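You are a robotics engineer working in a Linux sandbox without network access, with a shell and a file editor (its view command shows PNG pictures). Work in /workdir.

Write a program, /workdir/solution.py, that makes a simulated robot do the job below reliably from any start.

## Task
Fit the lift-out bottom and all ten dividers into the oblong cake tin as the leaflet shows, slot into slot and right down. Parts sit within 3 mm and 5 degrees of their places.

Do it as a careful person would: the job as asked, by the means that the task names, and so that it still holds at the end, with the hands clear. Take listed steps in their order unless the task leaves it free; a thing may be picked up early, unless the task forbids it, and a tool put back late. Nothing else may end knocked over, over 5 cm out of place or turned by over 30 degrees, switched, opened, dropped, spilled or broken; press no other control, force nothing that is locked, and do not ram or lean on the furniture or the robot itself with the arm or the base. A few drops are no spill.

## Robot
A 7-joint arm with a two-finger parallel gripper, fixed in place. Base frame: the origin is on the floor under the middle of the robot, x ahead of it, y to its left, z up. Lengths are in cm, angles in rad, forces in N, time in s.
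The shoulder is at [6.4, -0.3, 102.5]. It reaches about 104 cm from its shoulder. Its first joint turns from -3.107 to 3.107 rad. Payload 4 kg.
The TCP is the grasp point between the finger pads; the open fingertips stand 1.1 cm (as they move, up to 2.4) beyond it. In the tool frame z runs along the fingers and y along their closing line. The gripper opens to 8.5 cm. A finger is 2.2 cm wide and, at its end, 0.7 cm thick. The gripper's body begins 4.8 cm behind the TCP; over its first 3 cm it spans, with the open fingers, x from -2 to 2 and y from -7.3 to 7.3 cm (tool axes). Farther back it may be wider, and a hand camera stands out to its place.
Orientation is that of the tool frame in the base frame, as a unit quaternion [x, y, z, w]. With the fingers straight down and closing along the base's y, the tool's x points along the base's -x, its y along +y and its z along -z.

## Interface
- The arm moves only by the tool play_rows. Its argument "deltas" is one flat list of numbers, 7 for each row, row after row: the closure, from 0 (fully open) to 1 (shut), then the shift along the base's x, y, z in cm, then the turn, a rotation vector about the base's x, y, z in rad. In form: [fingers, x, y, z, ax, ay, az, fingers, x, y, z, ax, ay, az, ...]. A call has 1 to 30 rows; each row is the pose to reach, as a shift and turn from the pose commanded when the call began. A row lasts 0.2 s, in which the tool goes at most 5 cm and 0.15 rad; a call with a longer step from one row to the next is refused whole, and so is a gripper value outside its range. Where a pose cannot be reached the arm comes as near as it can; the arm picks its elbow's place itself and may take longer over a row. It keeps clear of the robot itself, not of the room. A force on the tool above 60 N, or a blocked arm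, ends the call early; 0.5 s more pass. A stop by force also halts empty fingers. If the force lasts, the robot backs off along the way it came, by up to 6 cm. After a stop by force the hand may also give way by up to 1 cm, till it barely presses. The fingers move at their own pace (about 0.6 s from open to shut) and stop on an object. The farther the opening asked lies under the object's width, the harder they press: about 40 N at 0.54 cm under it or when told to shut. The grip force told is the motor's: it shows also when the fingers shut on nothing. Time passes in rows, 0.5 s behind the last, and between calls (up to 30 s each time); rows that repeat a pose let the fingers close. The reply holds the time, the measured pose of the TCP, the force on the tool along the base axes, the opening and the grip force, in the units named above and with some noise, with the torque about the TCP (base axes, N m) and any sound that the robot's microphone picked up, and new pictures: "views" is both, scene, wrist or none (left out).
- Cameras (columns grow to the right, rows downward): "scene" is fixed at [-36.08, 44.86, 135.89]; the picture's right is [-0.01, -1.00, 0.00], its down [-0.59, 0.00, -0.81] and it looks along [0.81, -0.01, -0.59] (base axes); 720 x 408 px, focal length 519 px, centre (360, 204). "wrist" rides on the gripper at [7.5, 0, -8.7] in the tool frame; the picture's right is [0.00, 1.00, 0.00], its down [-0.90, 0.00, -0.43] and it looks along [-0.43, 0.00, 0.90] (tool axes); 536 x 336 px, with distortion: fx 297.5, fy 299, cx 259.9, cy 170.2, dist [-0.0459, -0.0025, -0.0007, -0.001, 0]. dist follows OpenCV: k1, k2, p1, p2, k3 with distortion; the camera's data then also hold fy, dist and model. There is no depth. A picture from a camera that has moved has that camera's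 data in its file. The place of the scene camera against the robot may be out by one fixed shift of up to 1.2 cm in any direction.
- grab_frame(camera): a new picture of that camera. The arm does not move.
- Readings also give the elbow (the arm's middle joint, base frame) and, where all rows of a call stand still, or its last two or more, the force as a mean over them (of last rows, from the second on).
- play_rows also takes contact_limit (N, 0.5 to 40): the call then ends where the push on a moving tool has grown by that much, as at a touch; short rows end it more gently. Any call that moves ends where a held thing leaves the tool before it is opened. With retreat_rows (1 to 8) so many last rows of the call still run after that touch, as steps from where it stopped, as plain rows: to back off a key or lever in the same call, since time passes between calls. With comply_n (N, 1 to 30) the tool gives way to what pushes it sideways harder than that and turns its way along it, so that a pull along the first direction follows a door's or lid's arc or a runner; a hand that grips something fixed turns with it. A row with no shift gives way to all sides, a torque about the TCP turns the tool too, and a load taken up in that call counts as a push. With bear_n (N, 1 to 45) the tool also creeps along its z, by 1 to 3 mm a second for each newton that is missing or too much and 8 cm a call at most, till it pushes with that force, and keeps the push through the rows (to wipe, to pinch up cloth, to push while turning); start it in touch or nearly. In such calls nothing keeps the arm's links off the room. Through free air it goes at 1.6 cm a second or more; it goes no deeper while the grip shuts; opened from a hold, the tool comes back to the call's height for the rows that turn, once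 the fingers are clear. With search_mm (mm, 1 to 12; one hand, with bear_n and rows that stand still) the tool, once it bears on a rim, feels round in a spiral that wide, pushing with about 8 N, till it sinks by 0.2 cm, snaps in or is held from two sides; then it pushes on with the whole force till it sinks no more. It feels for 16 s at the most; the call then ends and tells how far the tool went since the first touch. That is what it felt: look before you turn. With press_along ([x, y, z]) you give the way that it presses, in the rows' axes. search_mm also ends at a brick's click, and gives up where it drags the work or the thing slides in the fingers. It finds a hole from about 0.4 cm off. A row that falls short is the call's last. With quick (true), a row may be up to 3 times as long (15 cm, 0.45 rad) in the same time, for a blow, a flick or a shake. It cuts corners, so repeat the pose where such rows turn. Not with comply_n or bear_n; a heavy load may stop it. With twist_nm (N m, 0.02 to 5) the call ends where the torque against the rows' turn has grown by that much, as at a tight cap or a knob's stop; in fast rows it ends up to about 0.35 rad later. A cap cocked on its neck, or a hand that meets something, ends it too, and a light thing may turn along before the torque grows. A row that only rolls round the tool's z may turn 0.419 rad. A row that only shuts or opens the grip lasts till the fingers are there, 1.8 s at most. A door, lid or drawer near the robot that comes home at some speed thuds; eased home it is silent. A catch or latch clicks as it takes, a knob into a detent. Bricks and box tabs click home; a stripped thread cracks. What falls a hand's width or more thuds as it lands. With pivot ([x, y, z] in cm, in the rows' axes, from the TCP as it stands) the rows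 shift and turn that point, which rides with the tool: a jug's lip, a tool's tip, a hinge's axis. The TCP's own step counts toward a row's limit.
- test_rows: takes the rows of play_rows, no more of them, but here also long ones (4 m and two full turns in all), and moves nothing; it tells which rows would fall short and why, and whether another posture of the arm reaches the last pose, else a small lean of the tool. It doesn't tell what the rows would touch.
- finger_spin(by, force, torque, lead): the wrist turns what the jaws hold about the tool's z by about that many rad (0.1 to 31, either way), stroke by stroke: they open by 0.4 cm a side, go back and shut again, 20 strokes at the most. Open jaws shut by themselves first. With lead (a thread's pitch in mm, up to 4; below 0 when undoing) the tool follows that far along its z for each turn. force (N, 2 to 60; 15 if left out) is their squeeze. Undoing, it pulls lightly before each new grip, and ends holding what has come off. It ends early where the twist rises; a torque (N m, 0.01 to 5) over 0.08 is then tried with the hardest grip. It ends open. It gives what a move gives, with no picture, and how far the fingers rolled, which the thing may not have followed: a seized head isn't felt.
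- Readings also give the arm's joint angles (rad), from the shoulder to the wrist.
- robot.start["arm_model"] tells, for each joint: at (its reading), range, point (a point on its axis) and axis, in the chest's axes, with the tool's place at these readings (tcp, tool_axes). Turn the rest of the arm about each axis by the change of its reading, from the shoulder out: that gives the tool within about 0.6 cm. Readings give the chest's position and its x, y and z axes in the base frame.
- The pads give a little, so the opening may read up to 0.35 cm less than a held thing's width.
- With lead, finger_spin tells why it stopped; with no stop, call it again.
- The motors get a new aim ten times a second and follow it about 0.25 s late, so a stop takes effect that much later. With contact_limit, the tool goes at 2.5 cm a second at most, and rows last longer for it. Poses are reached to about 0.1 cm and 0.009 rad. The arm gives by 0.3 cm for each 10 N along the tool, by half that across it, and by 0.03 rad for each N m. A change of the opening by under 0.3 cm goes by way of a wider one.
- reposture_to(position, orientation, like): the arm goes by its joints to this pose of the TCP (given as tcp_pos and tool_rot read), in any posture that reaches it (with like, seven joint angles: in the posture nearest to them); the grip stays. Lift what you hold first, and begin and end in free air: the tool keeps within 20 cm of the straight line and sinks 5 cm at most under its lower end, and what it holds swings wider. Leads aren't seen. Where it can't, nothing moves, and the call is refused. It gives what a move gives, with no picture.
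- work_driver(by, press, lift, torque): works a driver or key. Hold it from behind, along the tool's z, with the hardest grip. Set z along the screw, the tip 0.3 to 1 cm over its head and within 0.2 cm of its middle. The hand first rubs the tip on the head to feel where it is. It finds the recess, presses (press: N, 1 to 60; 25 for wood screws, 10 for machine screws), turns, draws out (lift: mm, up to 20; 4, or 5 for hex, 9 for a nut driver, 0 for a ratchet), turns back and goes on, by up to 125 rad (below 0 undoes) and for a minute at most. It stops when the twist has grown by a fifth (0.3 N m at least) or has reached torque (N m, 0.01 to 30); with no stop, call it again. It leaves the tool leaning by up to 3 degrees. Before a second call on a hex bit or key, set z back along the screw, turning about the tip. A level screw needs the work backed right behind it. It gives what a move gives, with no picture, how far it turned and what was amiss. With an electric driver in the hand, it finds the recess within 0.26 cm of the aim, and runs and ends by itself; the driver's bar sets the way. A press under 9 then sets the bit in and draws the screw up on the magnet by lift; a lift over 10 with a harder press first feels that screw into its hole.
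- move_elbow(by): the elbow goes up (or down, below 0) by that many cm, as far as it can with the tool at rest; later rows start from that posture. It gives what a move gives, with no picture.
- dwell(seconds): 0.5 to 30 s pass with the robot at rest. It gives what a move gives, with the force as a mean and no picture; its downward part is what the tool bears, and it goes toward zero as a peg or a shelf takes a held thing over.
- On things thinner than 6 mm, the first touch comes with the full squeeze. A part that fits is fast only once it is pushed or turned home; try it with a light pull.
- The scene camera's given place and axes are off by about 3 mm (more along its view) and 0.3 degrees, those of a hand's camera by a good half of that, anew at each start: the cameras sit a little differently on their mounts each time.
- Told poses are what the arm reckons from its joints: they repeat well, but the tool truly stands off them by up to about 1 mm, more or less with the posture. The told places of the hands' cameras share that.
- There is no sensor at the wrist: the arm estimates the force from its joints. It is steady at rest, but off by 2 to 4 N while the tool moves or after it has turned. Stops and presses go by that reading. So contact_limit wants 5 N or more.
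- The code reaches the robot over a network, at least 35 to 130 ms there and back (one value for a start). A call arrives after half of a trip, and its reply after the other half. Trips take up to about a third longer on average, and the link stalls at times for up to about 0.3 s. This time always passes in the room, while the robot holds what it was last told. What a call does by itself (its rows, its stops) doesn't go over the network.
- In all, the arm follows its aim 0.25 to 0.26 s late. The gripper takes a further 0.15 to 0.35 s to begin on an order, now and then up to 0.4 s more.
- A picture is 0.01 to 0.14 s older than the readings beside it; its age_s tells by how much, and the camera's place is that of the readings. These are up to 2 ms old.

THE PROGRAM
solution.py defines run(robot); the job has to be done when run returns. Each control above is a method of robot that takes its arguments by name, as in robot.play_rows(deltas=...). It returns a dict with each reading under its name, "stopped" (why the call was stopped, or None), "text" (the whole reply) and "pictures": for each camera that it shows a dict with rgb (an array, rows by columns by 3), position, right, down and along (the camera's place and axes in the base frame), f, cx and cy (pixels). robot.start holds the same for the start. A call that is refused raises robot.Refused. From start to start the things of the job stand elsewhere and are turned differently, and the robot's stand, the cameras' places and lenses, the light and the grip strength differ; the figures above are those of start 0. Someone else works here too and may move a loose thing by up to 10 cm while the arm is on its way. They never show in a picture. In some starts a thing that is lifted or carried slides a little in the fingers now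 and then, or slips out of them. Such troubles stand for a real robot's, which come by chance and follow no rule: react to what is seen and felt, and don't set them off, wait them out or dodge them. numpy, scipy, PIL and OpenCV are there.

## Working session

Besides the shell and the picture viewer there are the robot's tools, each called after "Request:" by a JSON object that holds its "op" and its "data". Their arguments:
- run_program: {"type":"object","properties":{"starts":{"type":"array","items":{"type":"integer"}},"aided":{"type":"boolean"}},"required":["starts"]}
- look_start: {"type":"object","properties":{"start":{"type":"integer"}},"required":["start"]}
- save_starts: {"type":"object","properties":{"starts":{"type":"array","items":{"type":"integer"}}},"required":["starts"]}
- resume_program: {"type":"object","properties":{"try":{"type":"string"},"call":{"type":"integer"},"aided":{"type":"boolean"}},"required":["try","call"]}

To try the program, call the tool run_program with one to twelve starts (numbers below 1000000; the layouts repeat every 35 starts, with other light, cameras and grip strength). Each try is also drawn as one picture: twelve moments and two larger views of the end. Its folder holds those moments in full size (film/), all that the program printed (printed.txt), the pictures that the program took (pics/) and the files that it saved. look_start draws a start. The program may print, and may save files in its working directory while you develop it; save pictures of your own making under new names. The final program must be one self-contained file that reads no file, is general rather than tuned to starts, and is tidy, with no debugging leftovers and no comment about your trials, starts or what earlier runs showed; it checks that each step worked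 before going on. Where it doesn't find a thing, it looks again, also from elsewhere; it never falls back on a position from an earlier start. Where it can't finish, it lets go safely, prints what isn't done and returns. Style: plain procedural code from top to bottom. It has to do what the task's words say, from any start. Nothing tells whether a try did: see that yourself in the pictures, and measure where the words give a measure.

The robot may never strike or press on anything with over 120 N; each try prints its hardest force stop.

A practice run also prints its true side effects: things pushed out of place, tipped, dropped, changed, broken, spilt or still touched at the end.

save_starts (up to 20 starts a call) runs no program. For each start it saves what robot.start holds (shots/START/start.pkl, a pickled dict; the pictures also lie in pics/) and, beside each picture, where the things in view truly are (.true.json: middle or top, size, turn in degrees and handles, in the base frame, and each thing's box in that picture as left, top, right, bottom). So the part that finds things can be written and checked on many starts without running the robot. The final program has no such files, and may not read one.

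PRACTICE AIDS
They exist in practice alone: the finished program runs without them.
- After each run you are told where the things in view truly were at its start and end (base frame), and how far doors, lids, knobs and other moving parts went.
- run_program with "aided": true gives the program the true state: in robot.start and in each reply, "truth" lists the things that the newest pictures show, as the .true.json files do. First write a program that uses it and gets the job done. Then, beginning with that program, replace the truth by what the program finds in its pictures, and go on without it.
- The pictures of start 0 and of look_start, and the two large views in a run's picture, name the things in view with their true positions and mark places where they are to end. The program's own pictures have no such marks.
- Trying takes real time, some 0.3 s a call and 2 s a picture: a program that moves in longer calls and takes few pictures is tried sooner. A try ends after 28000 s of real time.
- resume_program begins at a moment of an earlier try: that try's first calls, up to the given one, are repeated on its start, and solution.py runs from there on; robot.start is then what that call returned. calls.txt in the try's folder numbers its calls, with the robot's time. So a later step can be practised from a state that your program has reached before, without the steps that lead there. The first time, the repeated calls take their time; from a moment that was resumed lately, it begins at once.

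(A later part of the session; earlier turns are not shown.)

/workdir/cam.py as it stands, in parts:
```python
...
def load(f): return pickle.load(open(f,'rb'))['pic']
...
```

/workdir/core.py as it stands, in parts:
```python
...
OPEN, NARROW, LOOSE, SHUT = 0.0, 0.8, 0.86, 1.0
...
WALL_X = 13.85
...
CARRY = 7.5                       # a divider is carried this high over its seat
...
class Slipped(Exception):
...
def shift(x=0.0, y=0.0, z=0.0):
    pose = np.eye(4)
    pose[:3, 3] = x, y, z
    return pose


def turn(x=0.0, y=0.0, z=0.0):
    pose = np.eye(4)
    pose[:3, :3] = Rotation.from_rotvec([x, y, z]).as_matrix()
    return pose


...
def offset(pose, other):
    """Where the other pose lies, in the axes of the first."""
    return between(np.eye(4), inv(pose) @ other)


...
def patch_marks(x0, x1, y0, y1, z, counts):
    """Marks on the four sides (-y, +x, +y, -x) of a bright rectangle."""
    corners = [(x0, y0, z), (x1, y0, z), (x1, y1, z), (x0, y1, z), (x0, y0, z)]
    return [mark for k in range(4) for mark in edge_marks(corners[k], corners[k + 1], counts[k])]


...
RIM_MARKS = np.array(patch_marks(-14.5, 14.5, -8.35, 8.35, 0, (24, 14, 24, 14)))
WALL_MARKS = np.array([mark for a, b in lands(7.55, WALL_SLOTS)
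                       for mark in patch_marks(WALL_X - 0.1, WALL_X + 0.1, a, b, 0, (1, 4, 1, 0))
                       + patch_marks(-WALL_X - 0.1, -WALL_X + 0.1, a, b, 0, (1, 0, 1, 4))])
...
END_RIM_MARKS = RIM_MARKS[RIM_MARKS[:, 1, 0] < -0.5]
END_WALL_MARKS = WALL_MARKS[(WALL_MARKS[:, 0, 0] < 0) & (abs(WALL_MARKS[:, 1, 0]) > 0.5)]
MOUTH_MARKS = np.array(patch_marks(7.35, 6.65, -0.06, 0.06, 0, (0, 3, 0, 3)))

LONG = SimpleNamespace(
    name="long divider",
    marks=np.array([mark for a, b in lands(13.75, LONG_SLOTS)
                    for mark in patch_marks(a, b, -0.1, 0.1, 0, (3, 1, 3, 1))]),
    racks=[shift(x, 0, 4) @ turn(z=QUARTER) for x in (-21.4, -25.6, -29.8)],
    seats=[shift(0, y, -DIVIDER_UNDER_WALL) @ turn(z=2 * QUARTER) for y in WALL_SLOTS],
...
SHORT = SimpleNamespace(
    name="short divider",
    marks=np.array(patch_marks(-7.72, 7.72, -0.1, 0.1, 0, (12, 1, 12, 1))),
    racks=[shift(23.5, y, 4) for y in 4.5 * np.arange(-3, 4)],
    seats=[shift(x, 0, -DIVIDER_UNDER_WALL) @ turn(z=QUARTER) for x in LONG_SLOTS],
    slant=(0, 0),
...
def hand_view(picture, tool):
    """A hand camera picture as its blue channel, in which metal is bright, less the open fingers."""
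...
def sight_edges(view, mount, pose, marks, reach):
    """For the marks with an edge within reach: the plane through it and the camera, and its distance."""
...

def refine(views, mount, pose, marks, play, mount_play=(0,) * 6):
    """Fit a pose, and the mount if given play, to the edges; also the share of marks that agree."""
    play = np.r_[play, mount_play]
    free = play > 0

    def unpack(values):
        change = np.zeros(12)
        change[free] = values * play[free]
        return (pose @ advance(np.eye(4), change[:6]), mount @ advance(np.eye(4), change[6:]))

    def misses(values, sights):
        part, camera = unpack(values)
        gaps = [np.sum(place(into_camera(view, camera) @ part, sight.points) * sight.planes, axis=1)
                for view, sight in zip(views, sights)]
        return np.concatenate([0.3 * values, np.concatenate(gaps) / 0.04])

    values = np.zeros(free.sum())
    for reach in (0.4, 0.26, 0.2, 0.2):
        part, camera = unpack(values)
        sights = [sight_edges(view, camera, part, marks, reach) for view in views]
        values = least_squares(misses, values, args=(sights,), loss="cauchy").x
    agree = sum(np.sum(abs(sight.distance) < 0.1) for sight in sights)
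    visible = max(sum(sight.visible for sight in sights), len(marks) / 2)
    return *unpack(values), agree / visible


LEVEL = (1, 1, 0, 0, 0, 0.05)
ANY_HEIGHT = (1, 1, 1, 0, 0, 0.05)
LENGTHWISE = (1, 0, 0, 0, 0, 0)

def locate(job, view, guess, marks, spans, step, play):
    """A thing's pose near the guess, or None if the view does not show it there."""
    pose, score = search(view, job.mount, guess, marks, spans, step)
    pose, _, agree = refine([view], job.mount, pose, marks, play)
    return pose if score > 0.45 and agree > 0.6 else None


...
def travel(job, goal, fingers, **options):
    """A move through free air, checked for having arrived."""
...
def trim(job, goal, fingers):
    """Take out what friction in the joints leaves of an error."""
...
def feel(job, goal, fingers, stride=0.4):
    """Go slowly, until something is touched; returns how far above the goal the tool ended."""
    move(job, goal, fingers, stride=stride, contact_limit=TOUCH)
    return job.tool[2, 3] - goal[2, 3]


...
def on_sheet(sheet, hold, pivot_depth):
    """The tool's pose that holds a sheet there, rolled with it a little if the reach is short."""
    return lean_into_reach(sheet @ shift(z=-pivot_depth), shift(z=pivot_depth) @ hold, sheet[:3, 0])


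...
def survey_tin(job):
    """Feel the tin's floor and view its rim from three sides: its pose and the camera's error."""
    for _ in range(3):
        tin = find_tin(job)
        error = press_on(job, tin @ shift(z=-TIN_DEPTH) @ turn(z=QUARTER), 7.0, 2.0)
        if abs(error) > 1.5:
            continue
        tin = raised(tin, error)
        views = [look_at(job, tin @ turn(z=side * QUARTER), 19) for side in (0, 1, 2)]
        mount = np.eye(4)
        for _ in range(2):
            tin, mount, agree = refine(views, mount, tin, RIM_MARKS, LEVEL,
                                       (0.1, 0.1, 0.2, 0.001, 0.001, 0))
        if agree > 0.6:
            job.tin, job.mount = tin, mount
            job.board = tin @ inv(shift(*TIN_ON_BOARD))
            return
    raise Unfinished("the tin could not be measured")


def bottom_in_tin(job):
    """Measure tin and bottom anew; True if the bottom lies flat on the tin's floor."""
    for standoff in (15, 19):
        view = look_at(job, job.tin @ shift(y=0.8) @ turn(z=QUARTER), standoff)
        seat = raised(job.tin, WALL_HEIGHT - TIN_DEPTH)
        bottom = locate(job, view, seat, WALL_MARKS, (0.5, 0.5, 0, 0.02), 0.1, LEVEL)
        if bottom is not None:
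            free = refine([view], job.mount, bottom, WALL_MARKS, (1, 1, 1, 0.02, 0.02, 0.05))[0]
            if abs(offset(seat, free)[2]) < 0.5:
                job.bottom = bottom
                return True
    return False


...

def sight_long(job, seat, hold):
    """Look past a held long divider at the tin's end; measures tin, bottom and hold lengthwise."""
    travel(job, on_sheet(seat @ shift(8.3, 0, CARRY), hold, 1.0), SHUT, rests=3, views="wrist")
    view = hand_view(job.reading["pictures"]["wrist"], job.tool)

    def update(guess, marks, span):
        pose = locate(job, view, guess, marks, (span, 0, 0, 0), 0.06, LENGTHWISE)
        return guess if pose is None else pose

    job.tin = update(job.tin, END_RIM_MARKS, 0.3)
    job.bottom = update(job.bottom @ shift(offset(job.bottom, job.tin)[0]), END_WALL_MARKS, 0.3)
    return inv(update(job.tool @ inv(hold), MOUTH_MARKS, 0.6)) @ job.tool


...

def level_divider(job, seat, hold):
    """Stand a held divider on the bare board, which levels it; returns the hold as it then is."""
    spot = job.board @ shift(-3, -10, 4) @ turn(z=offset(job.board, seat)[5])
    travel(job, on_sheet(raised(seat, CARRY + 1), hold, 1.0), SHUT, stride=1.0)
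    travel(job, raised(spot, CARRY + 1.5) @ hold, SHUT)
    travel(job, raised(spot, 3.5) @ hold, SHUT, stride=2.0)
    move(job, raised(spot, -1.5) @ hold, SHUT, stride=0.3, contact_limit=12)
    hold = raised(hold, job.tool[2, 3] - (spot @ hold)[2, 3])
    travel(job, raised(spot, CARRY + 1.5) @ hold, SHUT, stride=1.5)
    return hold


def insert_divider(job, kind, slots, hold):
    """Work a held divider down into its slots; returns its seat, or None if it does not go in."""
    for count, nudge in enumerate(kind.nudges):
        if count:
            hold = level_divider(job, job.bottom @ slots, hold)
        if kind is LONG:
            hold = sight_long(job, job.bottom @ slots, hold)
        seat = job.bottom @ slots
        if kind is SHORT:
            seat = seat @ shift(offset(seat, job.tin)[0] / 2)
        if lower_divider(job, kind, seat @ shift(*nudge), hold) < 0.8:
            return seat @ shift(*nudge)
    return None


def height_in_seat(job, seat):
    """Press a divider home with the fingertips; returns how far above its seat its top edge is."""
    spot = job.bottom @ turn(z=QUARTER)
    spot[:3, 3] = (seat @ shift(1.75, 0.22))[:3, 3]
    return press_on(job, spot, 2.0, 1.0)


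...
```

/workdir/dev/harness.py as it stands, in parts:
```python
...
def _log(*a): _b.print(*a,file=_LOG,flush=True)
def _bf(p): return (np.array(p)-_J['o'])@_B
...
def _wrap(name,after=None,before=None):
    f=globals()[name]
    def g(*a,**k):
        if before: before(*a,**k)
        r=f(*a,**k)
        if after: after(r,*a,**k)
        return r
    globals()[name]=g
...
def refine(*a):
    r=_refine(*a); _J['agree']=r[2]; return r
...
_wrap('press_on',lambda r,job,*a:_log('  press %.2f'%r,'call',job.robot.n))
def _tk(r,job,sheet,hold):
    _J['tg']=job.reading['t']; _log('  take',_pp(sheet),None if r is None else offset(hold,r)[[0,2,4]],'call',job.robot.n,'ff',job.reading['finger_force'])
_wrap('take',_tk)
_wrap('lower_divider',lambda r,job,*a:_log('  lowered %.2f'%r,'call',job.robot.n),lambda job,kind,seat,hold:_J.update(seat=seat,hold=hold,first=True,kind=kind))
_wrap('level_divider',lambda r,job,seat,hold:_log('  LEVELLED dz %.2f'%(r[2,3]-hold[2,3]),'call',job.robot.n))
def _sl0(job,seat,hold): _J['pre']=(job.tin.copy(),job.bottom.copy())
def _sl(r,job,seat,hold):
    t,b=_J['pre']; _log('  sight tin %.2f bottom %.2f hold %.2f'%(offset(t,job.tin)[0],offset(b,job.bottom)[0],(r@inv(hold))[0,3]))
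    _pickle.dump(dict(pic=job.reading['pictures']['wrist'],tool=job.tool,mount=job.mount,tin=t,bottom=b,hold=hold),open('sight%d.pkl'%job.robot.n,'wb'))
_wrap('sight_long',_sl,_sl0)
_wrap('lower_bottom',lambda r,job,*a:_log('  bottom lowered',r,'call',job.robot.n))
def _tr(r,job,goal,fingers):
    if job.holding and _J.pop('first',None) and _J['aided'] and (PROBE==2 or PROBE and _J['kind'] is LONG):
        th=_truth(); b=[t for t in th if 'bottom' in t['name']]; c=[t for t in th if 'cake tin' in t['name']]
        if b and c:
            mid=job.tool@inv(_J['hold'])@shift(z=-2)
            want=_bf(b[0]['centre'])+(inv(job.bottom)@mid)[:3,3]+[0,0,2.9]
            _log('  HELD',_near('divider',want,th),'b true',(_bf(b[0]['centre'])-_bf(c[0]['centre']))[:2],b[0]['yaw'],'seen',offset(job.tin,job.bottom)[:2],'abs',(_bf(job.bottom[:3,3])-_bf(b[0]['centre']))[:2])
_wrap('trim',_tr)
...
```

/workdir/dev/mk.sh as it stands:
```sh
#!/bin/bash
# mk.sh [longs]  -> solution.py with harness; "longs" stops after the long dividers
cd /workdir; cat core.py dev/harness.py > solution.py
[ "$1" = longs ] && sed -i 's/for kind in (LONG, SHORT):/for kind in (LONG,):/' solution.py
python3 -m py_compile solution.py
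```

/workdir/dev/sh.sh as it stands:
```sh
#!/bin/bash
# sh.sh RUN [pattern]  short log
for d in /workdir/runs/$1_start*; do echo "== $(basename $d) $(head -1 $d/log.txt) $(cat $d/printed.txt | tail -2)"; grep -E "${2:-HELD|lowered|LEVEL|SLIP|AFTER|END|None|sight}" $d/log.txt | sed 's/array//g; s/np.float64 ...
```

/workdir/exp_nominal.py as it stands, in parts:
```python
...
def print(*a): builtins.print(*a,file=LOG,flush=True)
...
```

View /tmp/m.png

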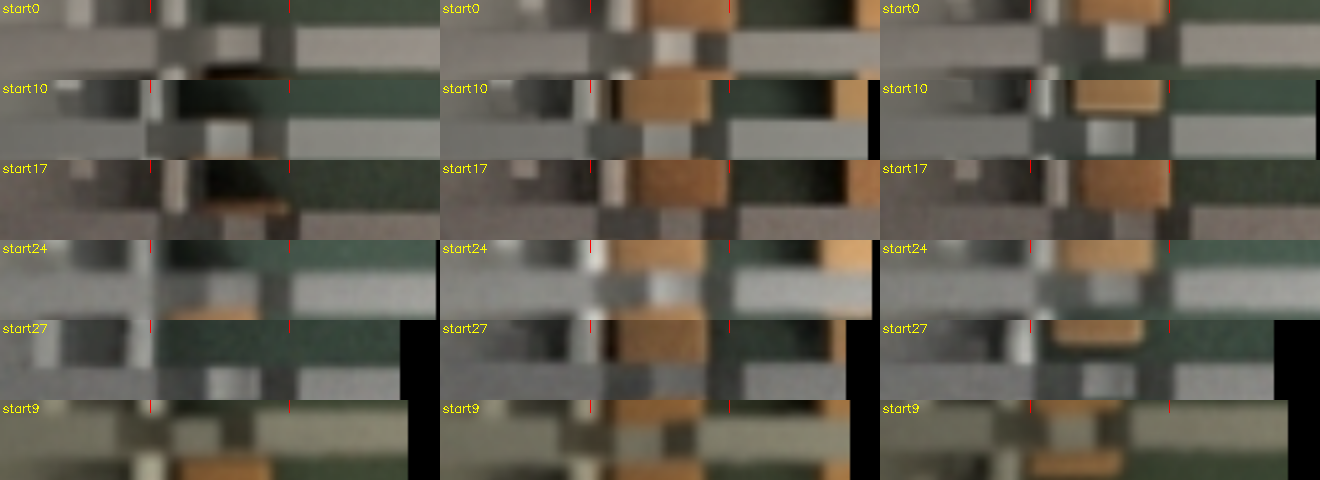

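```bash
cd /workdir && cat > dev/ed.py <<'EOF'
class Ed:
    def __init__(s,f='/workdir/core.py'): s.f=f; s.s=open(f).read()
    def rep(s,a,b,cnt=1):
        assert s.s.count(a)==cnt,(a,s.s.count(a)); s.s=s.s.replace(a,b)
    def cut(s,a,b,new):
        i=s.s.index(a); j=s.s.index(b,i) if b else len(s.s); s.s=s.s[:i]+new+s.s[j:]
    def save(s): open(s.f,'w').write(s.s)
EOF
python3 - <<'EOF'
import sys; sys.path.insert(0,'dev')
from ed import Ed
e=Ed()
e.cut('END_WALL_MARKS =','LONG = Simple','''END_WALL_MARKS = WALL_MARKS[WALL_MARKS[:, 0, 0] < 0]
MOUTH_MARKS = np.array(patch_marks(7.35, 7.9, -0.1, 0.1, 0, (3, 0, 3, 0))
                       + patch_marks(7.35, 6.65, -0.05, 0.05, 0, (0, 2, 0, 4)))

''')
e.rep('''def refine(views, mount, pose, marks, play, mount_play=(0,) * 6):''','''def refine(views, mount, pose, marks, reach, play, mount_play=(0,) * 6):''')
e.rep('''    for reach in (0.4, 0.26, 0.2, 0.2):
        part, camera = unpack(values)
        sights = [sight_edges(view, camera, part, marks, reach) for view in views]''','''    for near in np.linspace(reach, 0.2, 4):
        part, camera = unpack(values)
        sights = [sight_edges(view, camera, part, marks, near) for view in views]''')
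e.rep('''pose, _, agree = refine([view], job.mount, pose, marks, play)''','''pose, _, agree = refine([view], job.mount, pose, marks, 0.15 + step, play)''')
e.rep('''refine(views, mount, tin, RIM_MARKS, LEVEL,''','''refine(views, mount, tin, RIM_MARKS, 0.4, LEVEL,''')
e.rep('''refine([view], job.mount, bottom, WALL_MARKS, (1, 1, 1, 0.02, 0.02, 0.05))''','''refine([view], job.mount, bottom, WALL_MARKS, 0.4, (1, 1, 1, 0.02, 0.02, 0.05))''')
e.rep('LENGTHWISE = (1, 0, 0, 0, 0, 0)','UNTURNED = (1, 1, 0, 0, 0, 0)')
e.cut('def sight_long','def level_divider','''def sight_long(job, slots, hold):
    """Look past a held long divider at the end wall; tin, bottom and hold as this one view shows them."""
    travel(job, on_sheet(job.bottom @ slots @ shift(8.3, 0, CARRY), hold, 1.0), SHUT, rests=3,
           views="wrist")
    view = hand_view(job.reading["pictures"]["wrist"], job.tool)
    sheet = locate(job, view, job.tool @ inv(hold), MOUTH_MARKS, (0.6, 0.25, 0, 0), 0.05, UNTURNED)
    tin = locate(job, view, job.tin, END_RIM_MARKS, (0.35, 0, 0, 0), 0.06, UNTURNED)
    if sheet is not None and tin is not None:
        middle = job.bottom @ shift(offset(job.bottom, tin)[0])
        bottom = locate(job, view, middle, END_WALL_MARKS, (0.3, 0.4, 0, 0), 0.06, UNTURNED)
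        if bottom is not None:
            return tin, bottom, inv(sheet) @ job.tool
    return job.tin, job.bottom, hold


def lower_divider(job, kind, seat, hold, low):
    """Lower a held divider through its stages, the end at low (1 or -1) first; returns the height left."""
    corner = shift(low * WALL_X, 0, -2)

    def tool(height, back, pitch):
        slanted = corner @ turn(y=low * pitch) @ inv(corner)
        return on_sheet(seat @ shift(-low * back, 0, height) @ slanted, hold, 1.0)

    start = tool(CARRY - 1, *kind.slant)
    travel(job, start, SHUT)
    trim(job, start, SHUT)
    for stage in kind.stages:
        left = feel(job, tool(*stage), SHUT, stride=0.3)
        if left > 0.95:
            break
    return stage[0] + left


''')
e.cut('def insert_divider','def height_in_seat','''def insert_divider(job, kind, slots, hold):
    """Work a held divider down into its slots; returns its seat, or None if it does not go in."""
    for count, nudge in enumerate(kind.nudges):
        if count:
            hold = level_divider(job, job.bottom @ slots, hold)
        tin, bottom, hold = sight_long(job, slots, hold) if kind is LONG else (job.tin, job.bottom, hold)
        room = offset(bottom @ slots, tin)[0]
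        seat = bottom @ slots @ shift(*nudge) @ shift(room / 2 if kind is SHORT else 0)
        if lower_divider(job, kind, seat, hold, np.sign(room)) < 0.8:
            return seat
    return None


''')
e.save()
h=Ed('/workdir/dev/harness.py')
h.rep("lambda job,kind,seat,hold:_J.update","lambda job,kind,seat,hold,low:_J.update")
h.cut("def _sl0","_wrap('lower_bottom'","""def _sl(r,job,slots,hold):
    _J['bot']=r[1]; _log('  sight tin',offset(job.tin,r[0])[:2],'bottom',offset(job.bottom,r[1])[:2],'hold',-(r[2]@inv(hold))[:2,3],'b',offset(r[0],r[1])[0].round(2))
    _pickle.dump(dict(pic=job.reading['pictures']['wrist'],tool=job.tool,mount=job.mount,tin=job.tin,bottom=job.bottom,hold=hold),open('sight%d.pkl'%job.robot.n,'wb'))
_wrap('sight_long',_sl)
""")
h.rep("(inv(job.bottom)@mid)","(inv(_J['bot'] if _J['kind'] is LONG else job.bottom)@mid)")
h.rep(""",'seen',offset(job.tin,job.bottom)[:2],'abs',(_bf(job.bottom[:3,3])-_bf(b[0]['centre']))[:2])""",")")
h.rep("def _tk(r,job,sheet,hold):\n","""def _tk(r,job,sheet,hold):
    if r is not None and not hasattr(job,'bottom'):
        _pickle.dump(dict(pic=job.robot.grab_frame(camera='wrist')['pictures']['wrist'],tool=job.tool,mount=job.mount,sheet=sheet),open('pinch%d.pkl'%job.robot.n,'wb'))
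""")
h.rep("PROBE=1","PROBE=2")
h.save()
EOF
cat > dev/sight_ev.py <<'EOF'
import sys,glob,pickle; sys.path.insert(0,'/workdir')
import core; from core import *
np.set_printoptions(suppress=True,precision=2,floatmode='fixed')
core.travel=lambda *a,**k:None
_s=core.search;_r=core.refine; Q=[]
def s_(*a): r=_s(*a); Q.append(r[1]); return r
def r_(*a): r=_r(*a); Q.append(r[2]); return r
core.search=s_; core.refine=r_
for f in sorted(glob.glob(sys.argv[1])):
    d=pickle.load(open(f,'rb')); Q.clear()
    job=SimpleNamespace(tin=d['tin'],bottom=d['bottom'],mount=d['mount'],tool=d['tool'],reading=dict(pictures=dict(wrist=d['pic'])))
    r=sight_long(job,LONG.seats[0],d['hold'])
    b=offset(job.bottom,r[1])[:2]; h=(r[2]@inv(d['hold']))[:2,3]
    print(f[5:],'tin',offset(job.tin,r[0])[:2],'bottom',b,'held',h,'corr',b-h,np.array(Q))
EOF
python3 dev/sight_ev.py 'runs/017*/sight*.pkl'
```

```text
017_start0/sight34.pkl tin [-0.04 -0.00] bottom [ 0.04 -0.06] held [-0.02 -0.04] corr [ 0.06 -0.02] [0.98 1.00 0.93 0.93 0.89 0.96]
017_start0/sight56.pkl tin [-0.01  0.00] bottom [ 0.02 -0.04] held [ 0.01 -0.06] corr [0.01 0.01] [0.98 1.00 1.00 1.00 0.94 0.96]
017_start0/sight76.pkl tin [ 0.00 -0.00] bottom [ 0.06 -0.05] held [-0.05 -0.02] corr [ 0.11 -0.03] [1.00 1.00 1.00 1.00 0.92 0.96]
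017_start10/sight37.pkl tin [0.08 0.00] bottom [0.06 0.05] held [ 0.02 -0.09] corr [0.04 0.14] [0.98 1.00 1.00 1.00 0.87 0.92]
017_start10/sight57.pkl tin [-0.04 -0.00] bottom [0.05 0.03] held [ 0.02 -0.10] corr [0.03 0.12] [0.99 1.00 1.00 1.00 0.92 0.96]
017_start10/sight79.pkl tin [-0.00  0.00] bottom [0.02 0.03] held [-0.00 -0.08] corr [0.03 0.11] [1.00 1.00 0.94 0.93 0.91 1.00]
017_start17/sight44.pkl tin [-0.05  0.00] bottom [ 0.09 -0.01] held [-0.04 -0.16] corr [0.13 0.15] [0.98 1.00 1.00 1.00 0.95 1.00]
017_start17/sight65.pkl tin [-0.03  0.00] bottom [ 0.03 -0.06] held [-0.04 -0.13] corr [0.07 0.07] [1.00 1.00 1.00 1.00 0.95 0.96]
017_start17/sight86.pkl tin [-0.01 -0.00] bottom [ 0.03 -0.06] held [-0.10 -0.13] corr [0.13 0.07] [1.00 1.00 0.93 0.93 0.94 0.96]
017_start24/sight38.pkl tin [ 0.04 -0.00] bottom [ 0.09 -0.01] held [-0.01 -0.07] corr [0.10 0.06] [0.97 1.00 1.00 1.00 0.92 0.96]
017_start24/sight59.pkl tin [-0.08  0.00] bottom [ 0.05 -0.02] held [-0.02 -0.05] corr [0.07 0.03] [0.95 1.00 1.00 1.00 0.90 0.96]
017_start24/sight79.pkl tin [-0.02  0.00] bottom [ 0.04 -0.06] held [-0.02 -0.04] corr [ 0.05 -0.02] [0.98 1.00 0.98 1.00 0.92 1.00]
017_start27/sight36.pkl tin [ 0.13 -0.00] bottom [0.10 0.05] held [-0.04 -0.15] corr [0.14 0.20] [0.99 1.00 0.99 1.00 0.88 0.96]
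017_start27/sight56.pkl tin [-0.05  0.00] bottom [0.07 0.08] held [-0.06 -0.12] corr [0.13 0.20] [1.00 1.00 1.00 1.00 0.88 0.88]
017_start27/sight76.pkl tin [ 0.01 -0.00] bottom [0.08 0.06] held [-0.01 -0.13] corr [0.10 0.18] [1.00 1.00 1.00 1.00 0.91 1.00]
017_start9/sight37.pkl tin [ 0.09 -0.00] bottom [0.09 0.01] held [0.17 0.04] corr [-0.08 -0.03] [1.00 1.00 0.89 0.93 0.94 0.96]
017_start9/sight57.pkl tin [0.03 0.00] bottom [ 0.10 -0.02] held [0.16 0.01] corr [-0.07 -0.03] [1.00 1.00 1.00 1.00 0.92 1.00]
017_start9/sight78.pkl tin [-0.06 -0.00] bottom [ 0.12 -0.02] held [0.20 0.06] corr [-0.08 -0.09] [1.00 1.00 0.99 1.00 0.91 1.00]
```

```bash
cd /workdir && dev/mk.sh
```

```text
(no output)
```

Request:
{"op": "run_program", "data": {"starts": [11,12,13,15,16,18,19,20,21,25,26,28], "aided": true}}

```text
start 11: the program ran to its end; ended at 449 s after 223 calls; force stops 0; side effects: none; picture: runs/018_start11/film.png
truly, at the start (base frame, cm): lift-out bottom middle [25.1, 40.7, 77.1], turned -45.0 degrees; long divider middle [13.2, 66.7, 76.2], turned 45.0 degrees; long divider middle [16.2, 63.7, 76.2], turned 45.0 degrees; long divider middle [19.2, 60.7, 76.2], turned 45.0 degrees; short divider middle [41.4, 19.4, 76.2], turned -45.0 degrees; short divider middle [44.5, 22.6, 76.2], turned -45.0 degrees; short divider middle [47.7, 25.8, 76.2], turned -45.0 degrees; short divider middle [50.9, 29.0, 76.2], turned -45.0 degrees; short divider middle [54.1, 32.2, 76.2], turned -45.0 degrees; short divider middle [57.3, 35.4, 76.2], turned -45.0 degrees; short divider middle [60.5, 38.5, 76.2], turned -45.0 degrees
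truly, at the end (base frame, cm): lift-out bottom middle [38.1, 53.7, 77.4], turned -45.0 degrees; long divider middle [35.3, 51.0, 76.7], turned 135.0 degrees; long divider middle [38.0, 53.8, 76.7], turned 135.0 degrees; long divider middle [40.7, 56.6, 76.7], turned 135.0 degrees; short divider middle [30.5, 61.2, 76.7], turned 45.0 degrees; short divider middle [33.0, 58.7, 76.7], turned 46.0 degrees; short divider middle [35.5, 56.3, 76.7], turned 45.0 degrees; short divider middle [38.1, 53.8, 76.7], turned 45.0 degrees; short divider middle [40.5, 51.4, 76.7], turned 46.0 degrees; short divider middle [43.0, 48.9, 76.7], turned 46.0 degrees; short divider middle [45.5, 46.4, 76.7], turned 46.0 degrees; oblong cake tin middle [38.0, 53.7, 76.4], turned -45.0 degrees; divider board middle [34.3, 45.6, 74.3], turned -45.0 degrees; leaflet middle [56.4, 67.0, 86.3], turned -48.0 degrees
The bottom and all ten dividers are in the tin.

start 12: the program ran to its end; ended at 448 s after 208 calls; force stops 0; side effects: none; picture: runs/018_start12/film.png
truly, at the start (base frame, cm): lift-out bottom middle [39.2, 40.7, 77.1], turned -45.0 degrees; long divider middle [27.4, 66.7, 76.2], turned 45.0 degrees; long divider middle [30.3, 63.7, 76.2], turned 45.0 degrees; long divider middle [33.3, 60.7, 76.2], turned 45.0 degrees; short divider middle [55.5, 19.4, 76.2], turned -45.0 degrees; short divider middle [58.7, 22.6, 76.2], turned -45.0 degrees; short divider middle [61.9, 25.8, 76.2], turned -45.0 degrees; short divider middle [65.1, 29.0, 76.2], turned -45.0 degrees; short divider middle [68.2, 32.2, 76.2], turned -45.0 degrees; short divider middle [71.4, 35.4, 76.2], turned -45.0 degrees; short divider middle [74.6, 38.5, 76.2], turned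 -45.0 degrees
truly, at the end (base frame, cm): lift-out bottom middle [52.2, 53.7, 77.4], turned -45.0 degrees; long divider middle [49.4, 50.9, 76.7], turned 135.0 degrees; long divider middle [52.1, 53.7, 76.7], turned 135.0 degrees; long divider middle [54.9, 56.4, 76.7], turned 135.0 degrees; short divider middle [44.7, 61.1, 76.7], turned 45.0 degrees; short divider middle [47.1, 58.6, 76.7], turned 45.0 degrees; short divider middle [49.7, 56.2, 76.7], turned 45.0 degrees; short divider middle [52.2, 53.7, 76.7], turned 45.0 degrees; short divider middle [54.6, 51.2, 76.7], turned 45.0 degrees; short divider middle [57.1, 48.8, 76.7], turned 45.0 degrees; short divider middle [59.6, 46.3, 76.7], turned 45.0 degrees; oblong cake tin middle [52.1, 53.7, 76.4], turned -45.0 degrees; divider board middle [48.4, 45.6, 74.3], turned -45.0 degrees; leaflet middle [76.6, 65.6, 86.3], turned -42.0 degrees
The bottom and all ten dividers are in the tin.

start 13: the program ran to its end; ended at 468 s after 219 calls; force stops 0; side effects: none; picture: runs/018_start13/film.png
truly, at the start (base frame, cm): lift-out bottom middle [42.8, 37.1, 77.1], turned -45.0 degrees; long divider middle [30.9, 63.1, 76.2], turned 45.0 degrees; long divider middle [33.9, 60.2, 76.2], turned 45.0 degrees; long divider middle [36.8, 57.2, 76.2], turned 45.0 degrees; short divider middle [59.0, 15.9, 76.2], turned -45.0 degrees; short divider middle [62.2, 19.1, 76.2], turned -45.0 degrees; short divider middle [65.4, 22.3, 76.2], turned -45.0 degrees; short divider middle [68.6, 25.5, 76.2], turned -45.0 degrees; short divider middle [71.8, 28.6, 76.2], turned -45.0 degrees; short divider middle [75.0, 31.8, 76.2], turned -45.0 degrees; short divider middle [78.1,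 35.0, 76.2], turned -45.0 degrees
truly, at the end (base frame, cm): lift-out bottom middle [55.8, 50.2, 77.4], turned -45.0 degrees; long divider middle [53.0, 47.4, 76.7], turned 135.0 degrees; long divider middle [55.7, 50.2, 76.7], turned 135.0 degrees; long divider middle [58.5, 52.9, 76.7], turned 135.0 degrees; short divider middle [48.3, 57.6, 76.7], turned 45.0 degrees; short divider middle [50.9, 55.2, 76.7], turned 45.0 degrees; short divider middle [53.3, 52.7, 76.7], turned 45.0 degrees; short divider middle [55.8, 50.2, 76.7], turned 45.0 degrees; short divider middle [58.3, 47.7, 76.7], turned 45.0 degrees; short divider middle [60.7, 45.3, 76.7], turned 45.0 degrees; short divider middle [63.1, 42.8, 76.7], turned 45.0 degrees; oblong cake tin middle [55.7, 50.2, 76.4], turned -45.0 degrees; divider board middle [52.0, 42.1, 74.3], turned -45.0 degrees; leaflet middle [70.5, 69.5, 86.3], turned -42.0 degrees
The bottom and all ten dividers are in the tin.

start 15: the program ran to its end; ended at 427 s after 208 calls; force stops 0; side effects: none; picture: runs/018_start15/film.png
truly, at the start (base frame, cm): lift-out bottom middle [35.7, 30.1, 77.1], turned -45.0 degrees; long divider middle [23.8, 56.1, 76.2], turned 45.0 degrees; long divider middle [26.8, 53.1, 76.2], turned 45.0 degrees; long divider middle [29.8, 50.1, 76.2], turned 45.0 degrees; short divider middle [52.0, 8.8, 76.2], turned -45.0 degrees; short divider middle [55.2, 12.0, 76.2], turned -45.0 degrees; short divider middle [58.3, 15.2, 76.2], turned -45.0 degrees; short divider middle [61.5, 18.4, 76.2], turned -45.0 degrees; short divider middle [64.7, 21.6, 76.2], turned -45.0 degrees; short divider middle [67.9, 24.7, 76.2], turned -45.0 degrees; short divider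 middle [71.1, 27.9, 76.2], turned -45.0 degrees
truly, at the end (base frame, cm): lift-out bottom middle [48.6, 43.0, 77.4], turned -45.0 degrees; long divider middle [45.8, 40.3, 76.7], turned 135.0 degrees; long divider middle [48.5, 43.1, 76.7], turned 135.0 degrees; long divider middle [51.3, 45.8, 76.7], turned 135.0 degrees; short divider middle [41.1, 50.6, 76.7], turned 45.0 degrees; short divider middle [43.6, 48.1, 76.7], turned 45.0 degrees; short divider middle [46.1, 45.6, 76.7], turned 45.0 degrees; short divider middle [48.5, 43.1, 76.7], turned 45.0 degrees; short divider middle [51.0, 40.6, 76.7], turned 45.0 degrees; short divider middle [53.5, 38.1, 76.7], turned 45.0 degrees; short divider middle [56.0, 35.7, 76.7], turned 45.0 degrees; oblong cake tin middle [48.5, 43.0, 76.4], turned -45.0 degrees; divider board middle [44.9, 35.0, 74.3], turned -45.0 degrees; leaflet middle [65.7, 61.4, 86.3], turned -37.0 degrees
The bottom and all ten dividers are in the tin.

start 16: the program ran to its end; ended at 437 s after 206 calls; force stops 0; side effects: none; picture: runs/018_start16/film.png
truly, at the start (base frame, cm): lift-out bottom middle [39.2, 40.7, 77.1], turned -45.0 degrees; long divider middle [27.4, 66.7, 76.2], turned 45.0 degrees; long divider middle [30.3, 63.7, 76.2], turned 45.0 degrees; long divider middle [33.3, 60.7, 76.2], turned 45.0 degrees; short divider middle [55.5, 19.4, 76.2], turned -45.0 degrees; short divider middle [58.7, 22.6, 76.2], turned -45.0 degrees; short divider middle [61.9, 25.8, 76.2], turned -45.0 degrees; short divider middle [65.1, 29.0, 76.2], turned -45.0 degrees; short divider middle [68.2, 32.2, 76.2], turned -45.0 degrees; short divider middle [71.4, 35.4, 76.2], turned -45.0 degrees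; short divider middle [74.6, 38.5, 76.2], turned -45.0 degrees; divider board middle [48.4, 45.6, 74.3], turned -45.0 degrees
truly, at the end (base frame, cm): lift-out bottom middle [52.1, 53.7, 77.4], turned -45.0 degrees; long divider middle [49.3, 50.9, 76.7], turned 135.0 degrees; long divider middle [52.1, 53.6, 76.7], turned 135.0 degrees; long divider middle [54.8, 56.4, 76.7], turned 135.0 degrees; short divider middle [44.6, 61.0, 76.7], turned 45.0 degrees; short divider middle [47.1, 58.6, 76.7], turned 45.0 degrees; short divider middle [49.6, 56.1, 76.7], turned 45.0 degrees; short divider middle [52.0, 53.6, 76.7], turned 45.0 degrees; short divider middle [54.6, 51.2, 76.7], turned 45.0 degrees; short divider middle [57.0, 48.7, 76.7], turned 45.0 degrees; short divider middle [59.6, 46.3, 76.7], turned 45.0 degrees; oblong cake tin middle [52.2, 53.6, 76.4], turned -45.0 degrees; divider board middle [48.4, 45.6, 74.3], turned -45.0 degrees; leaflet middle [68.9, 74.6, 86.3], turned -46.0 degrees
The bottom and all ten dividers are in the tin.

start 18: the program ran to its end; ended at 450 s after 214 calls; force stops 0; side effects: none; picture: runs/018_start18/film.png
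truly, at the start (base frame, cm): lift-out bottom middle [32.2, 33.6, 77.1], turned -45.0 degrees; long divider middle [20.3, 59.6, 76.2], turned 45.0 degrees; long divider middle [23.3, 56.6, 76.2], turned 45.0 degrees; long divider middle [26.2, 53.7, 76.2], turned 45.0 degrees; short divider middle [48.4, 12.4, 76.2], turned -45.0 degrees; short divider middle [51.6, 15.6, 76.2], turned -45.0 degrees; short divider middle [54.8, 18.7, 76.2], turned -45.0 degrees; short divider middle [58.0, 21.9, 76.2], turned -45.0 degrees; short divider middle [61.2, 25.1, 76.2], turned -45.0 degrees; short divider middle [64.3, 28.3, 76.2], turned -45.0 degrees; short divider middle [67.5, 31.5, 76.2], turned -45.0 degrees; divider board middle [41.4, 38.5, 74.3], turned -45.0 degrees; oblong cake tin middle [45.1, 46.5, 76.4], turned -45.0 degrees; folded maroon t-shirt middle [74.8, 7.9, 76.1], turned -44.0 degrees; folded grey t-shirt middle [75.1, 8.8, 74.0], turned -46.0 degrees
truly, at the end (base frame, cm): lift-out bottom middle [45.2, 46.7, 77.4], turned -45.0 degrees; long divider middle [42.4, 43.9, 76.7], turned 135.0 degrees; long divider middle [45.1, 46.7, 76.7], turned 135.0 degrees; long divider middle [47.9, 49.4, 76.7], turned 135.0 degrees; short divider middle [37.8, 54.2, 76.7], turned 44.0 degrees; short divider middle [40.3, 51.7, 76.7], turned 44.0 degrees; short divider middle [42.7, 49.2, 76.7], turned 45.0 degrees; short divider middle [45.2, 46.7, 76.7], turned 44.0 degrees; short divider middle [47.6, 44.2, 76.7], turned 45.0 degrees; short divider middle [50.1, 41.7, 76.7], turned 44.0 degrees; short divider middle [52.5, 39.3, 76.7], turned 45.0 degrees; oblong cake tin middle [45.1, 46.6, 76.4], turned -45.0 degrees; divider board middle [41.4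, 38.5, 74.3], turned -45.0 degrees; leaflet middle [69.8, 54.1, 86.3], turned -42.0 degrees
The bottom and all ten dividers are in the tin.

start 19: the program ran to its end; ended at 502 s after 240 calls; force stops 0; side effects: none; picture: runs/018_start19/film.png
truly, at the start (base frame, cm): lift-out bottom middle [42.8, 37.1, 77.1], turned -45.0 degrees; long divider middle [30.9, 63.1, 76.2], turned 45.0 degrees; long divider middle [33.9, 60.2, 76.2], turned 45.0 degrees; long divider middle [36.8, 57.2, 76.2], turned 45.0 degrees; short divider middle [59.0, 15.9, 76.2], turned -45.0 degrees; short divider middle [62.2, 19.1, 76.2], turned -45.0 degrees; short divider middle [65.4, 22.3, 76.2], turned -45.0 degrees; short divider middle [68.6, 25.5, 76.2], turned -45.0 degrees; short divider middle [71.8, 28.6, 76.2], turned -45.0 degrees; short divider middle [75.0, 31.8, 76.2], turned -45.0 degrees; short divider middle [78.1, 35.0, 76.2], turned -45.0 degrees; green t-shirt middle [17.4, 72.5, 76.0], its own corners (two of the hem, then the upper outer ends) [[15.7, 77.2, 73.6], [16.9, 71.1, 76.1], [17.5, 85.1, 73.6], [9.4, 68.8, 73.5]], the middle of its top edge [30.0, 73.8, 73.7], 20% lying open
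truly, at the end (base frame, cm): lift-out bottom middle [55.9, 50.2, 77.4], turned -45.0 degrees; long divider middle [53.0, 47.5, 76.7], turned 135.0 degrees; long divider middle [55.8, 50.3, 76.7], turned 135.0 degrees; long divider middle [58.5, 53.1, 76.7], turned 135.0 degrees; short divider middle [48.3, 57.6, 76.7], turned 45.0 degrees; short divider middle [50.8, 55.1, 76.7], turned 45.0 degrees; short divider middle [53.4, 52.8, 76.7], turned 45.0 degrees; short divider middle [55.9, 50.3, 76.7], turned 45.0 degrees; short divider middle [58.3, 47.9, 76.7], turned 45.0 degrees; short divider middle [60.8, 45.4, 76.7], turned 45.0 degrees; short divider middle [63.3, 42.9, 76.7], turned 45.0 degrees; oblong cake tin middle [55.7, 50.2, 76.4], turned -45.0 degrees; divider board middle [52.0, 42.1, 74.3], turned -45.0 degrees; leaflet middle [69.3, 73.3, 86.3], turned -46.0 degrees
The bottom and all ten dividers are in the tin.

start 20: the program ran to its end; ended at 451 s after 222 calls; force stops 0; side effects: none; picture: runs/018_start20/film.png
truly, at the start (base frame, cm): lift-out bottom middle [35.7, 37.1, 77.1], turned -45.0 degrees; long divider middle [23.8, 63.1, 76.2], turned 45.0 degrees; long divider middle [26.8, 60.2, 76.2], turned 45.0 degrees; long divider middle [29.8, 57.2, 76.2], turned 45.0 degrees; short divider middle [52.0, 15.9, 76.2], turned -45.0 degrees; short divider middle [55.2, 19.1, 76.2], turned -45.0 degrees; short divider middle [58.3, 22.3, 76.2], turned -45.0 degrees; short divider middle [61.5, 25.5, 76.2], turned -45.0 degrees; short divider middle [64.7, 28.6, 76.2], turned -45.0 degrees; short divider middle [67.9, 31.8, 76.2], turned -45.0 degrees; short divider middle [71.1, 35.0, 76.2], turned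 -45.0 degrees; divider board middle [44.9, 42.1, 74.3], turned -45.0 degrees; oblong cake tin middle [48.6, 50.1, 76.4], turned -45.0 degrees; folded maroon t-shirt middle [78.3, 11.4, 76.1], turned -44.0 degrees; folded grey t-shirt middle [78.6, 12.4, 74.0], turned -46.0 degrees
truly, at the end (base frame, cm): lift-out bottom middle [48.7, 50.1, 77.4], turned -45.0 degrees; long divider middle [45.9, 47.4, 76.7], turned 135.0 degrees; long divider middle [48.7, 50.1, 76.7], turned 135.0 degrees; long divider middle [51.4, 52.9, 76.7], turned 135.0 degrees; short divider middle [41.3, 57.6, 76.7], turned 44.0 degrees; short divider middle [43.7, 55.1, 76.7], turned 45.0 degrees; short divider middle [46.3, 52.6, 76.7], turned 45.0 degrees; short divider middle [48.7, 50.1, 76.7], turned 45.0 degrees; short divider middle [51.1, 47.7, 76.7], turned 45.0 degrees; short divider middle [53.6, 45.2, 76.7], turned 45.0 degrees; short divider middle [56.1, 42.7, 76.7], turned 45.0 degrees; oblong cake tin middle [48.6, 50.1, 76.4], turned -45.0 degrees; divider board middle [44.9, 42.1, 74.3], turned -45.0 degrees; leaflet middle [62.5, 70.1, 86.3], turned -37.0 degrees
The bottom and all ten dividers are in the tin.

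start 21: the program ran to its end; ended at 434 s after 214 calls; force stops 0; side effects: none; picture: runs/018_start21/film.png
truly, at the start (base frame, cm): lift-out bottom middle [28.6, 30.1, 77.1], turned -45.0 degrees; long divider middle [16.8, 56.1, 76.2], turned 45.0 degrees; long divider middle [19.7, 53.1, 76.2], turned 45.0 degrees; long divider middle [22.7, 50.1, 76.2], turned 45.0 degrees; short divider middle [44.9, 8.8, 76.2], turned -45.0 degrees; short divider middle [48.1, 12.0, 76.2], turned -45.0 degrees; short divider middle [51.3, 15.2, 76.2], turned -45.0 degrees; short divider middle [54.4, 18.4, 76.2], turned -45.0 degrees; short divider middle [57.6, 21.6, 76.2], turned -45.0 degrees; short divider middle [60.8, 24.7, 76.2], turned -45.0 degrees; short divider middle [64.0, 27.9, 76.2], turned -45.0 degrees; green t-shirt middle [3.3, 65.5, 76.0], its own corners (two of the hem, then the upper outer ends) [[1.6, 70.1, 73.6], [2.8, 64.0, 76.1], [3.3, 78.1, 73.6], [-4.7, 61.7, 73.5]], the middle of its top edge [15.8, 66.7, 73.7], 20% lying open; oblong cake tin middle [41.6, 43.0, 76.4], turned -45.0 degrees; divider board middle [37.8, 35.0, 74.3], turned -45.0 degrees; wash tray middle [12.2, 74.4, 75.5], turned -45.0 degrees
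truly, at the end (base frame, cm): lift-out bottom middle [41.5, 43.1, 77.4], turned -45.0 degrees; long divider middle [38.7, 40.3, 76.7], turned 135.0 degrees; long divider middle [41.5, 43.1, 76.7], turned 135.0 degrees; long divider middle [44.3, 45.8, 76.7], turned 135.0 degrees; short divider middle [34.0, 50.5, 76.7], turned 45.0 degrees; short divider middle [36.6, 48.0, 76.7], turned 45.0 degrees; short divider middle [39.0, 45.6, 76.7], turned 45.0 degrees; short divider middle [41.5, 43.1, 76.7], turned 45.0 degrees; short divider middle [44.0, 40.7, 76.7], turned 45.0 degrees; short divider middle [46.5, 38.2, 76.7], turned 45.0 degrees; short divider middle [48.9, 35.7, 76.7], turned 45.0 degrees; oblong cake tin middle [41.5, 43.0, 76.4], turned -45.0 degrees; divider board middle [37.8, 35.0, 74.3], turned -45.0 degrees; leaflet middle [65.6, 58.6, 86.3], turned -43.0 degrees
The bottom and all ten dividers are in the tin.

start 25: the program ran to its end; ended at 481 s after 233 calls; force stops 0; side effects: none; picture: runs/018_start25/film.png
truly, at the start (base frame, cm): lift-out bottom middle [39.2, 26.5, 77.1], turned -45.0 degrees; long divider middle [27.4, 52.5, 76.2], turned 45.0 degrees; long divider middle [30.3, 49.6, 76.2], turned 45.0 degrees; long divider middle [33.3, 46.6, 76.2], turned 45.0 degrees; short divider middle [55.5, 5.3, 76.2], turned -45.0 degrees; short divider middle [58.7, 8.5, 76.2], turned -45.0 degrees; short divider middle [61.9, 11.7, 76.2], turned -45.0 degrees; short divider middle [65.1, 14.8, 76.2], turned -45.0 degrees; short divider middle [68.2, 18.0, 76.2], turned -45.0 degrees; short divider middle [71.4, 21.2, 76.2], turned -45.0 degrees; short divider middle [74.6, 24.4, 76.2], turned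 -45.0 degrees; divider board middle [48.4, 31.5, 74.3], turned -45.0 degrees; oblong cake tin middle [52.2, 39.5, 76.4], turned -45.0 degrees
truly, at the end (base frame, cm): lift-out bottom middle [52.2, 39.6, 77.4], turned -45.0 degrees; long divider middle [49.5, 36.8, 76.7], turned 135.0 degrees; long divider middle [52.2, 39.6, 76.7], turned 135.0 degrees; long divider middle [55.0, 42.4, 76.7], turned 135.0 degrees; short divider middle [44.8, 47.0, 76.7], turned 45.0 degrees; short divider middle [47.3, 44.5, 76.7], turned 45.0 degrees; short divider middle [49.7, 42.1, 76.7], turned 45.0 degrees; short divider middle [52.2, 39.6, 76.7], turned 45.0 degrees; short divider middle [54.7, 37.1, 76.7], turned 45.0 degrees; short divider middle [57.1, 34.7, 76.7], turned 45.0 degrees; short divider middle [59.7, 32.2, 76.7], turned 45.0 degrees; oblong cake tin middle [52.2, 39.5, 76.4], turned -45.0 degrees; divider board middle [48.4, 31.5, 74.3], turned -45.0 degrees; leaflet middle [65.7, 63.1, 86.3], turned -51.0 degrees
The bottom and all ten dividers are in the tin.

start 26: the program ran to its end; ended at 423 s after 203 calls; force stops 0; side effects: none; picture: runs/018_start26/film.png
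truly, at the start (base frame, cm): lift-out bottom middle [32.2, 40.7, 77.1], turned -45.0 degrees; long divider middle [20.3, 66.7, 76.2], turned 45.0 degrees; long divider middle [23.3, 63.7, 76.2], turned 45.0 degrees; long divider middle [26.2, 60.7, 76.2], turned 45.0 degrees; short divider middle [48.4, 19.4, 76.2], turned -45.0 degrees; short divider middle [51.6, 22.6, 76.2], turned -45.0 degrees; short divider middle [54.8, 25.8, 76.2], turned -45.0 degrees; short divider middle [58.0, 29.0, 76.2], turned -45.0 degrees; short divider middle [61.2, 32.2, 76.2], turned -45.0 degrees; short divider middle [64.3, 35.4, 76.2], turned -45.0 degrees; short divider middle [67.5, 38.5, 76.2], turned -45.0 degrees; folded maroon t-shirt middle [74.8, 15.0, 76.1], turned -44.0 degrees; folded grey t-shirt middle [75.1, 15.9, 74.0], turned -46.0 degrees; divider board middle [41.4, 45.6, 74.3], turned -45.0 degrees
truly, at the end (base frame, cm): lift-out bottom middle [45.2, 53.6, 77.4], turned -45.0 degrees; long divider middle [42.5, 50.7, 76.7], turned 135.0 degrees; long divider middle [45.2, 53.5, 76.7], turned 135.0 degrees; long divider middle [48.0, 56.2, 76.7], turned 135.0 degrees; short divider middle [37.8, 60.9, 76.7], turned 45.0 degrees; short divider middle [40.3, 58.4, 76.7], turned 45.0 degrees; short divider middle [42.8, 56.0, 76.7], turned 45.0 degrees; short divider middle [45.2, 53.5, 76.7], turned 45.0 degrees; short divider middle [47.7, 51.0, 76.7], turned 45.0 degrees; short divider middle [50.2, 48.5, 76.7], turned 45.0 degrees; short divider middle [52.7, 46.1, 76.7], turned 45.0 degrees; oblong cake tin middle [45.1, 53.6, 76.4], turned -45.0 degrees; divider board middle [41.4, 45.6, 74.3], turned -45.0 degrees; leaflet middle [60.6, 77.0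, 86.3], turned -42.0 degrees
The bottom and all ten dividers are in the tin.

start 28: the program ran to its end; ended at 433 s after 205 calls; force stops 0; side effects: none; picture: runs/018_start28/film.png
truly, at the start (base frame, cm): lift-out bottom middle [28.6, 37.1, 77.1], turned -45.0 degrees; long divider middle [16.8, 63.1, 76.2], turned 45.0 degrees; long divider middle [19.7, 60.2, 76.2], turned 45.0 degrees; long divider middle [22.7, 57.2, 76.2], turned 45.0 degrees; short divider middle [44.9, 15.9, 76.2], turned -45.0 degrees; short divider middle [48.1, 19.1, 76.2], turned -45.0 degrees; short divider middle [51.3, 22.3, 76.2], turned -45.0 degrees; short divider middle [54.4, 25.5, 76.2], turned -45.0 degrees; short divider middle [57.6, 28.6, 76.2], turned -45.0 degrees; short divider middle [60.8, 31.8, 76.2], turned -45.0 degrees; short divider middle [64.0, 35.0, 76.2], turned -45.0 degrees; divider board middle [37.8, 42.1, 74.3], turned -45.0 degrees; oblong cake tin middle [41.6, 50.1, 76.4], turned -45.0 degrees
truly, at the end (base frame, cm): lift-out bottom middle [41.5, 50.1, 77.4], turned -45.0 degrees; long divider middle [38.7, 47.4, 76.7], turned 135.0 degrees; long divider middle [41.4, 50.1, 76.7], turned 135.0 degrees; long divider middle [44.2, 52.9, 76.7], turned 135.0 degrees; short divider middle [34.0, 57.6, 76.7], turned 45.0 degrees; short divider middle [36.5, 55.1, 76.7], turned 45.0 degrees; short divider middle [39.0, 52.6, 76.7], turned 45.0 degrees; short divider middle [41.5, 50.2, 76.7], turned 45.0 degrees; short divider middle [43.9, 47.7, 76.7], turned 45.0 degrees; short divider middle [46.4, 45.2, 76.7], turned 45.0 degrees; short divider middle [48.9, 42.8, 76.7], turned 45.0 degrees; oblong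 cake tin middle [41.4, 50.1, 76.4], turned -45.0 degrees; divider board middle [37.8, 42.1, 74.3], turned -45.0 degrees; leaflet middle [66.7, 60.3, 86.3], turned -47.0 degrees
The bottom and all ten dividers are in the tin.
```

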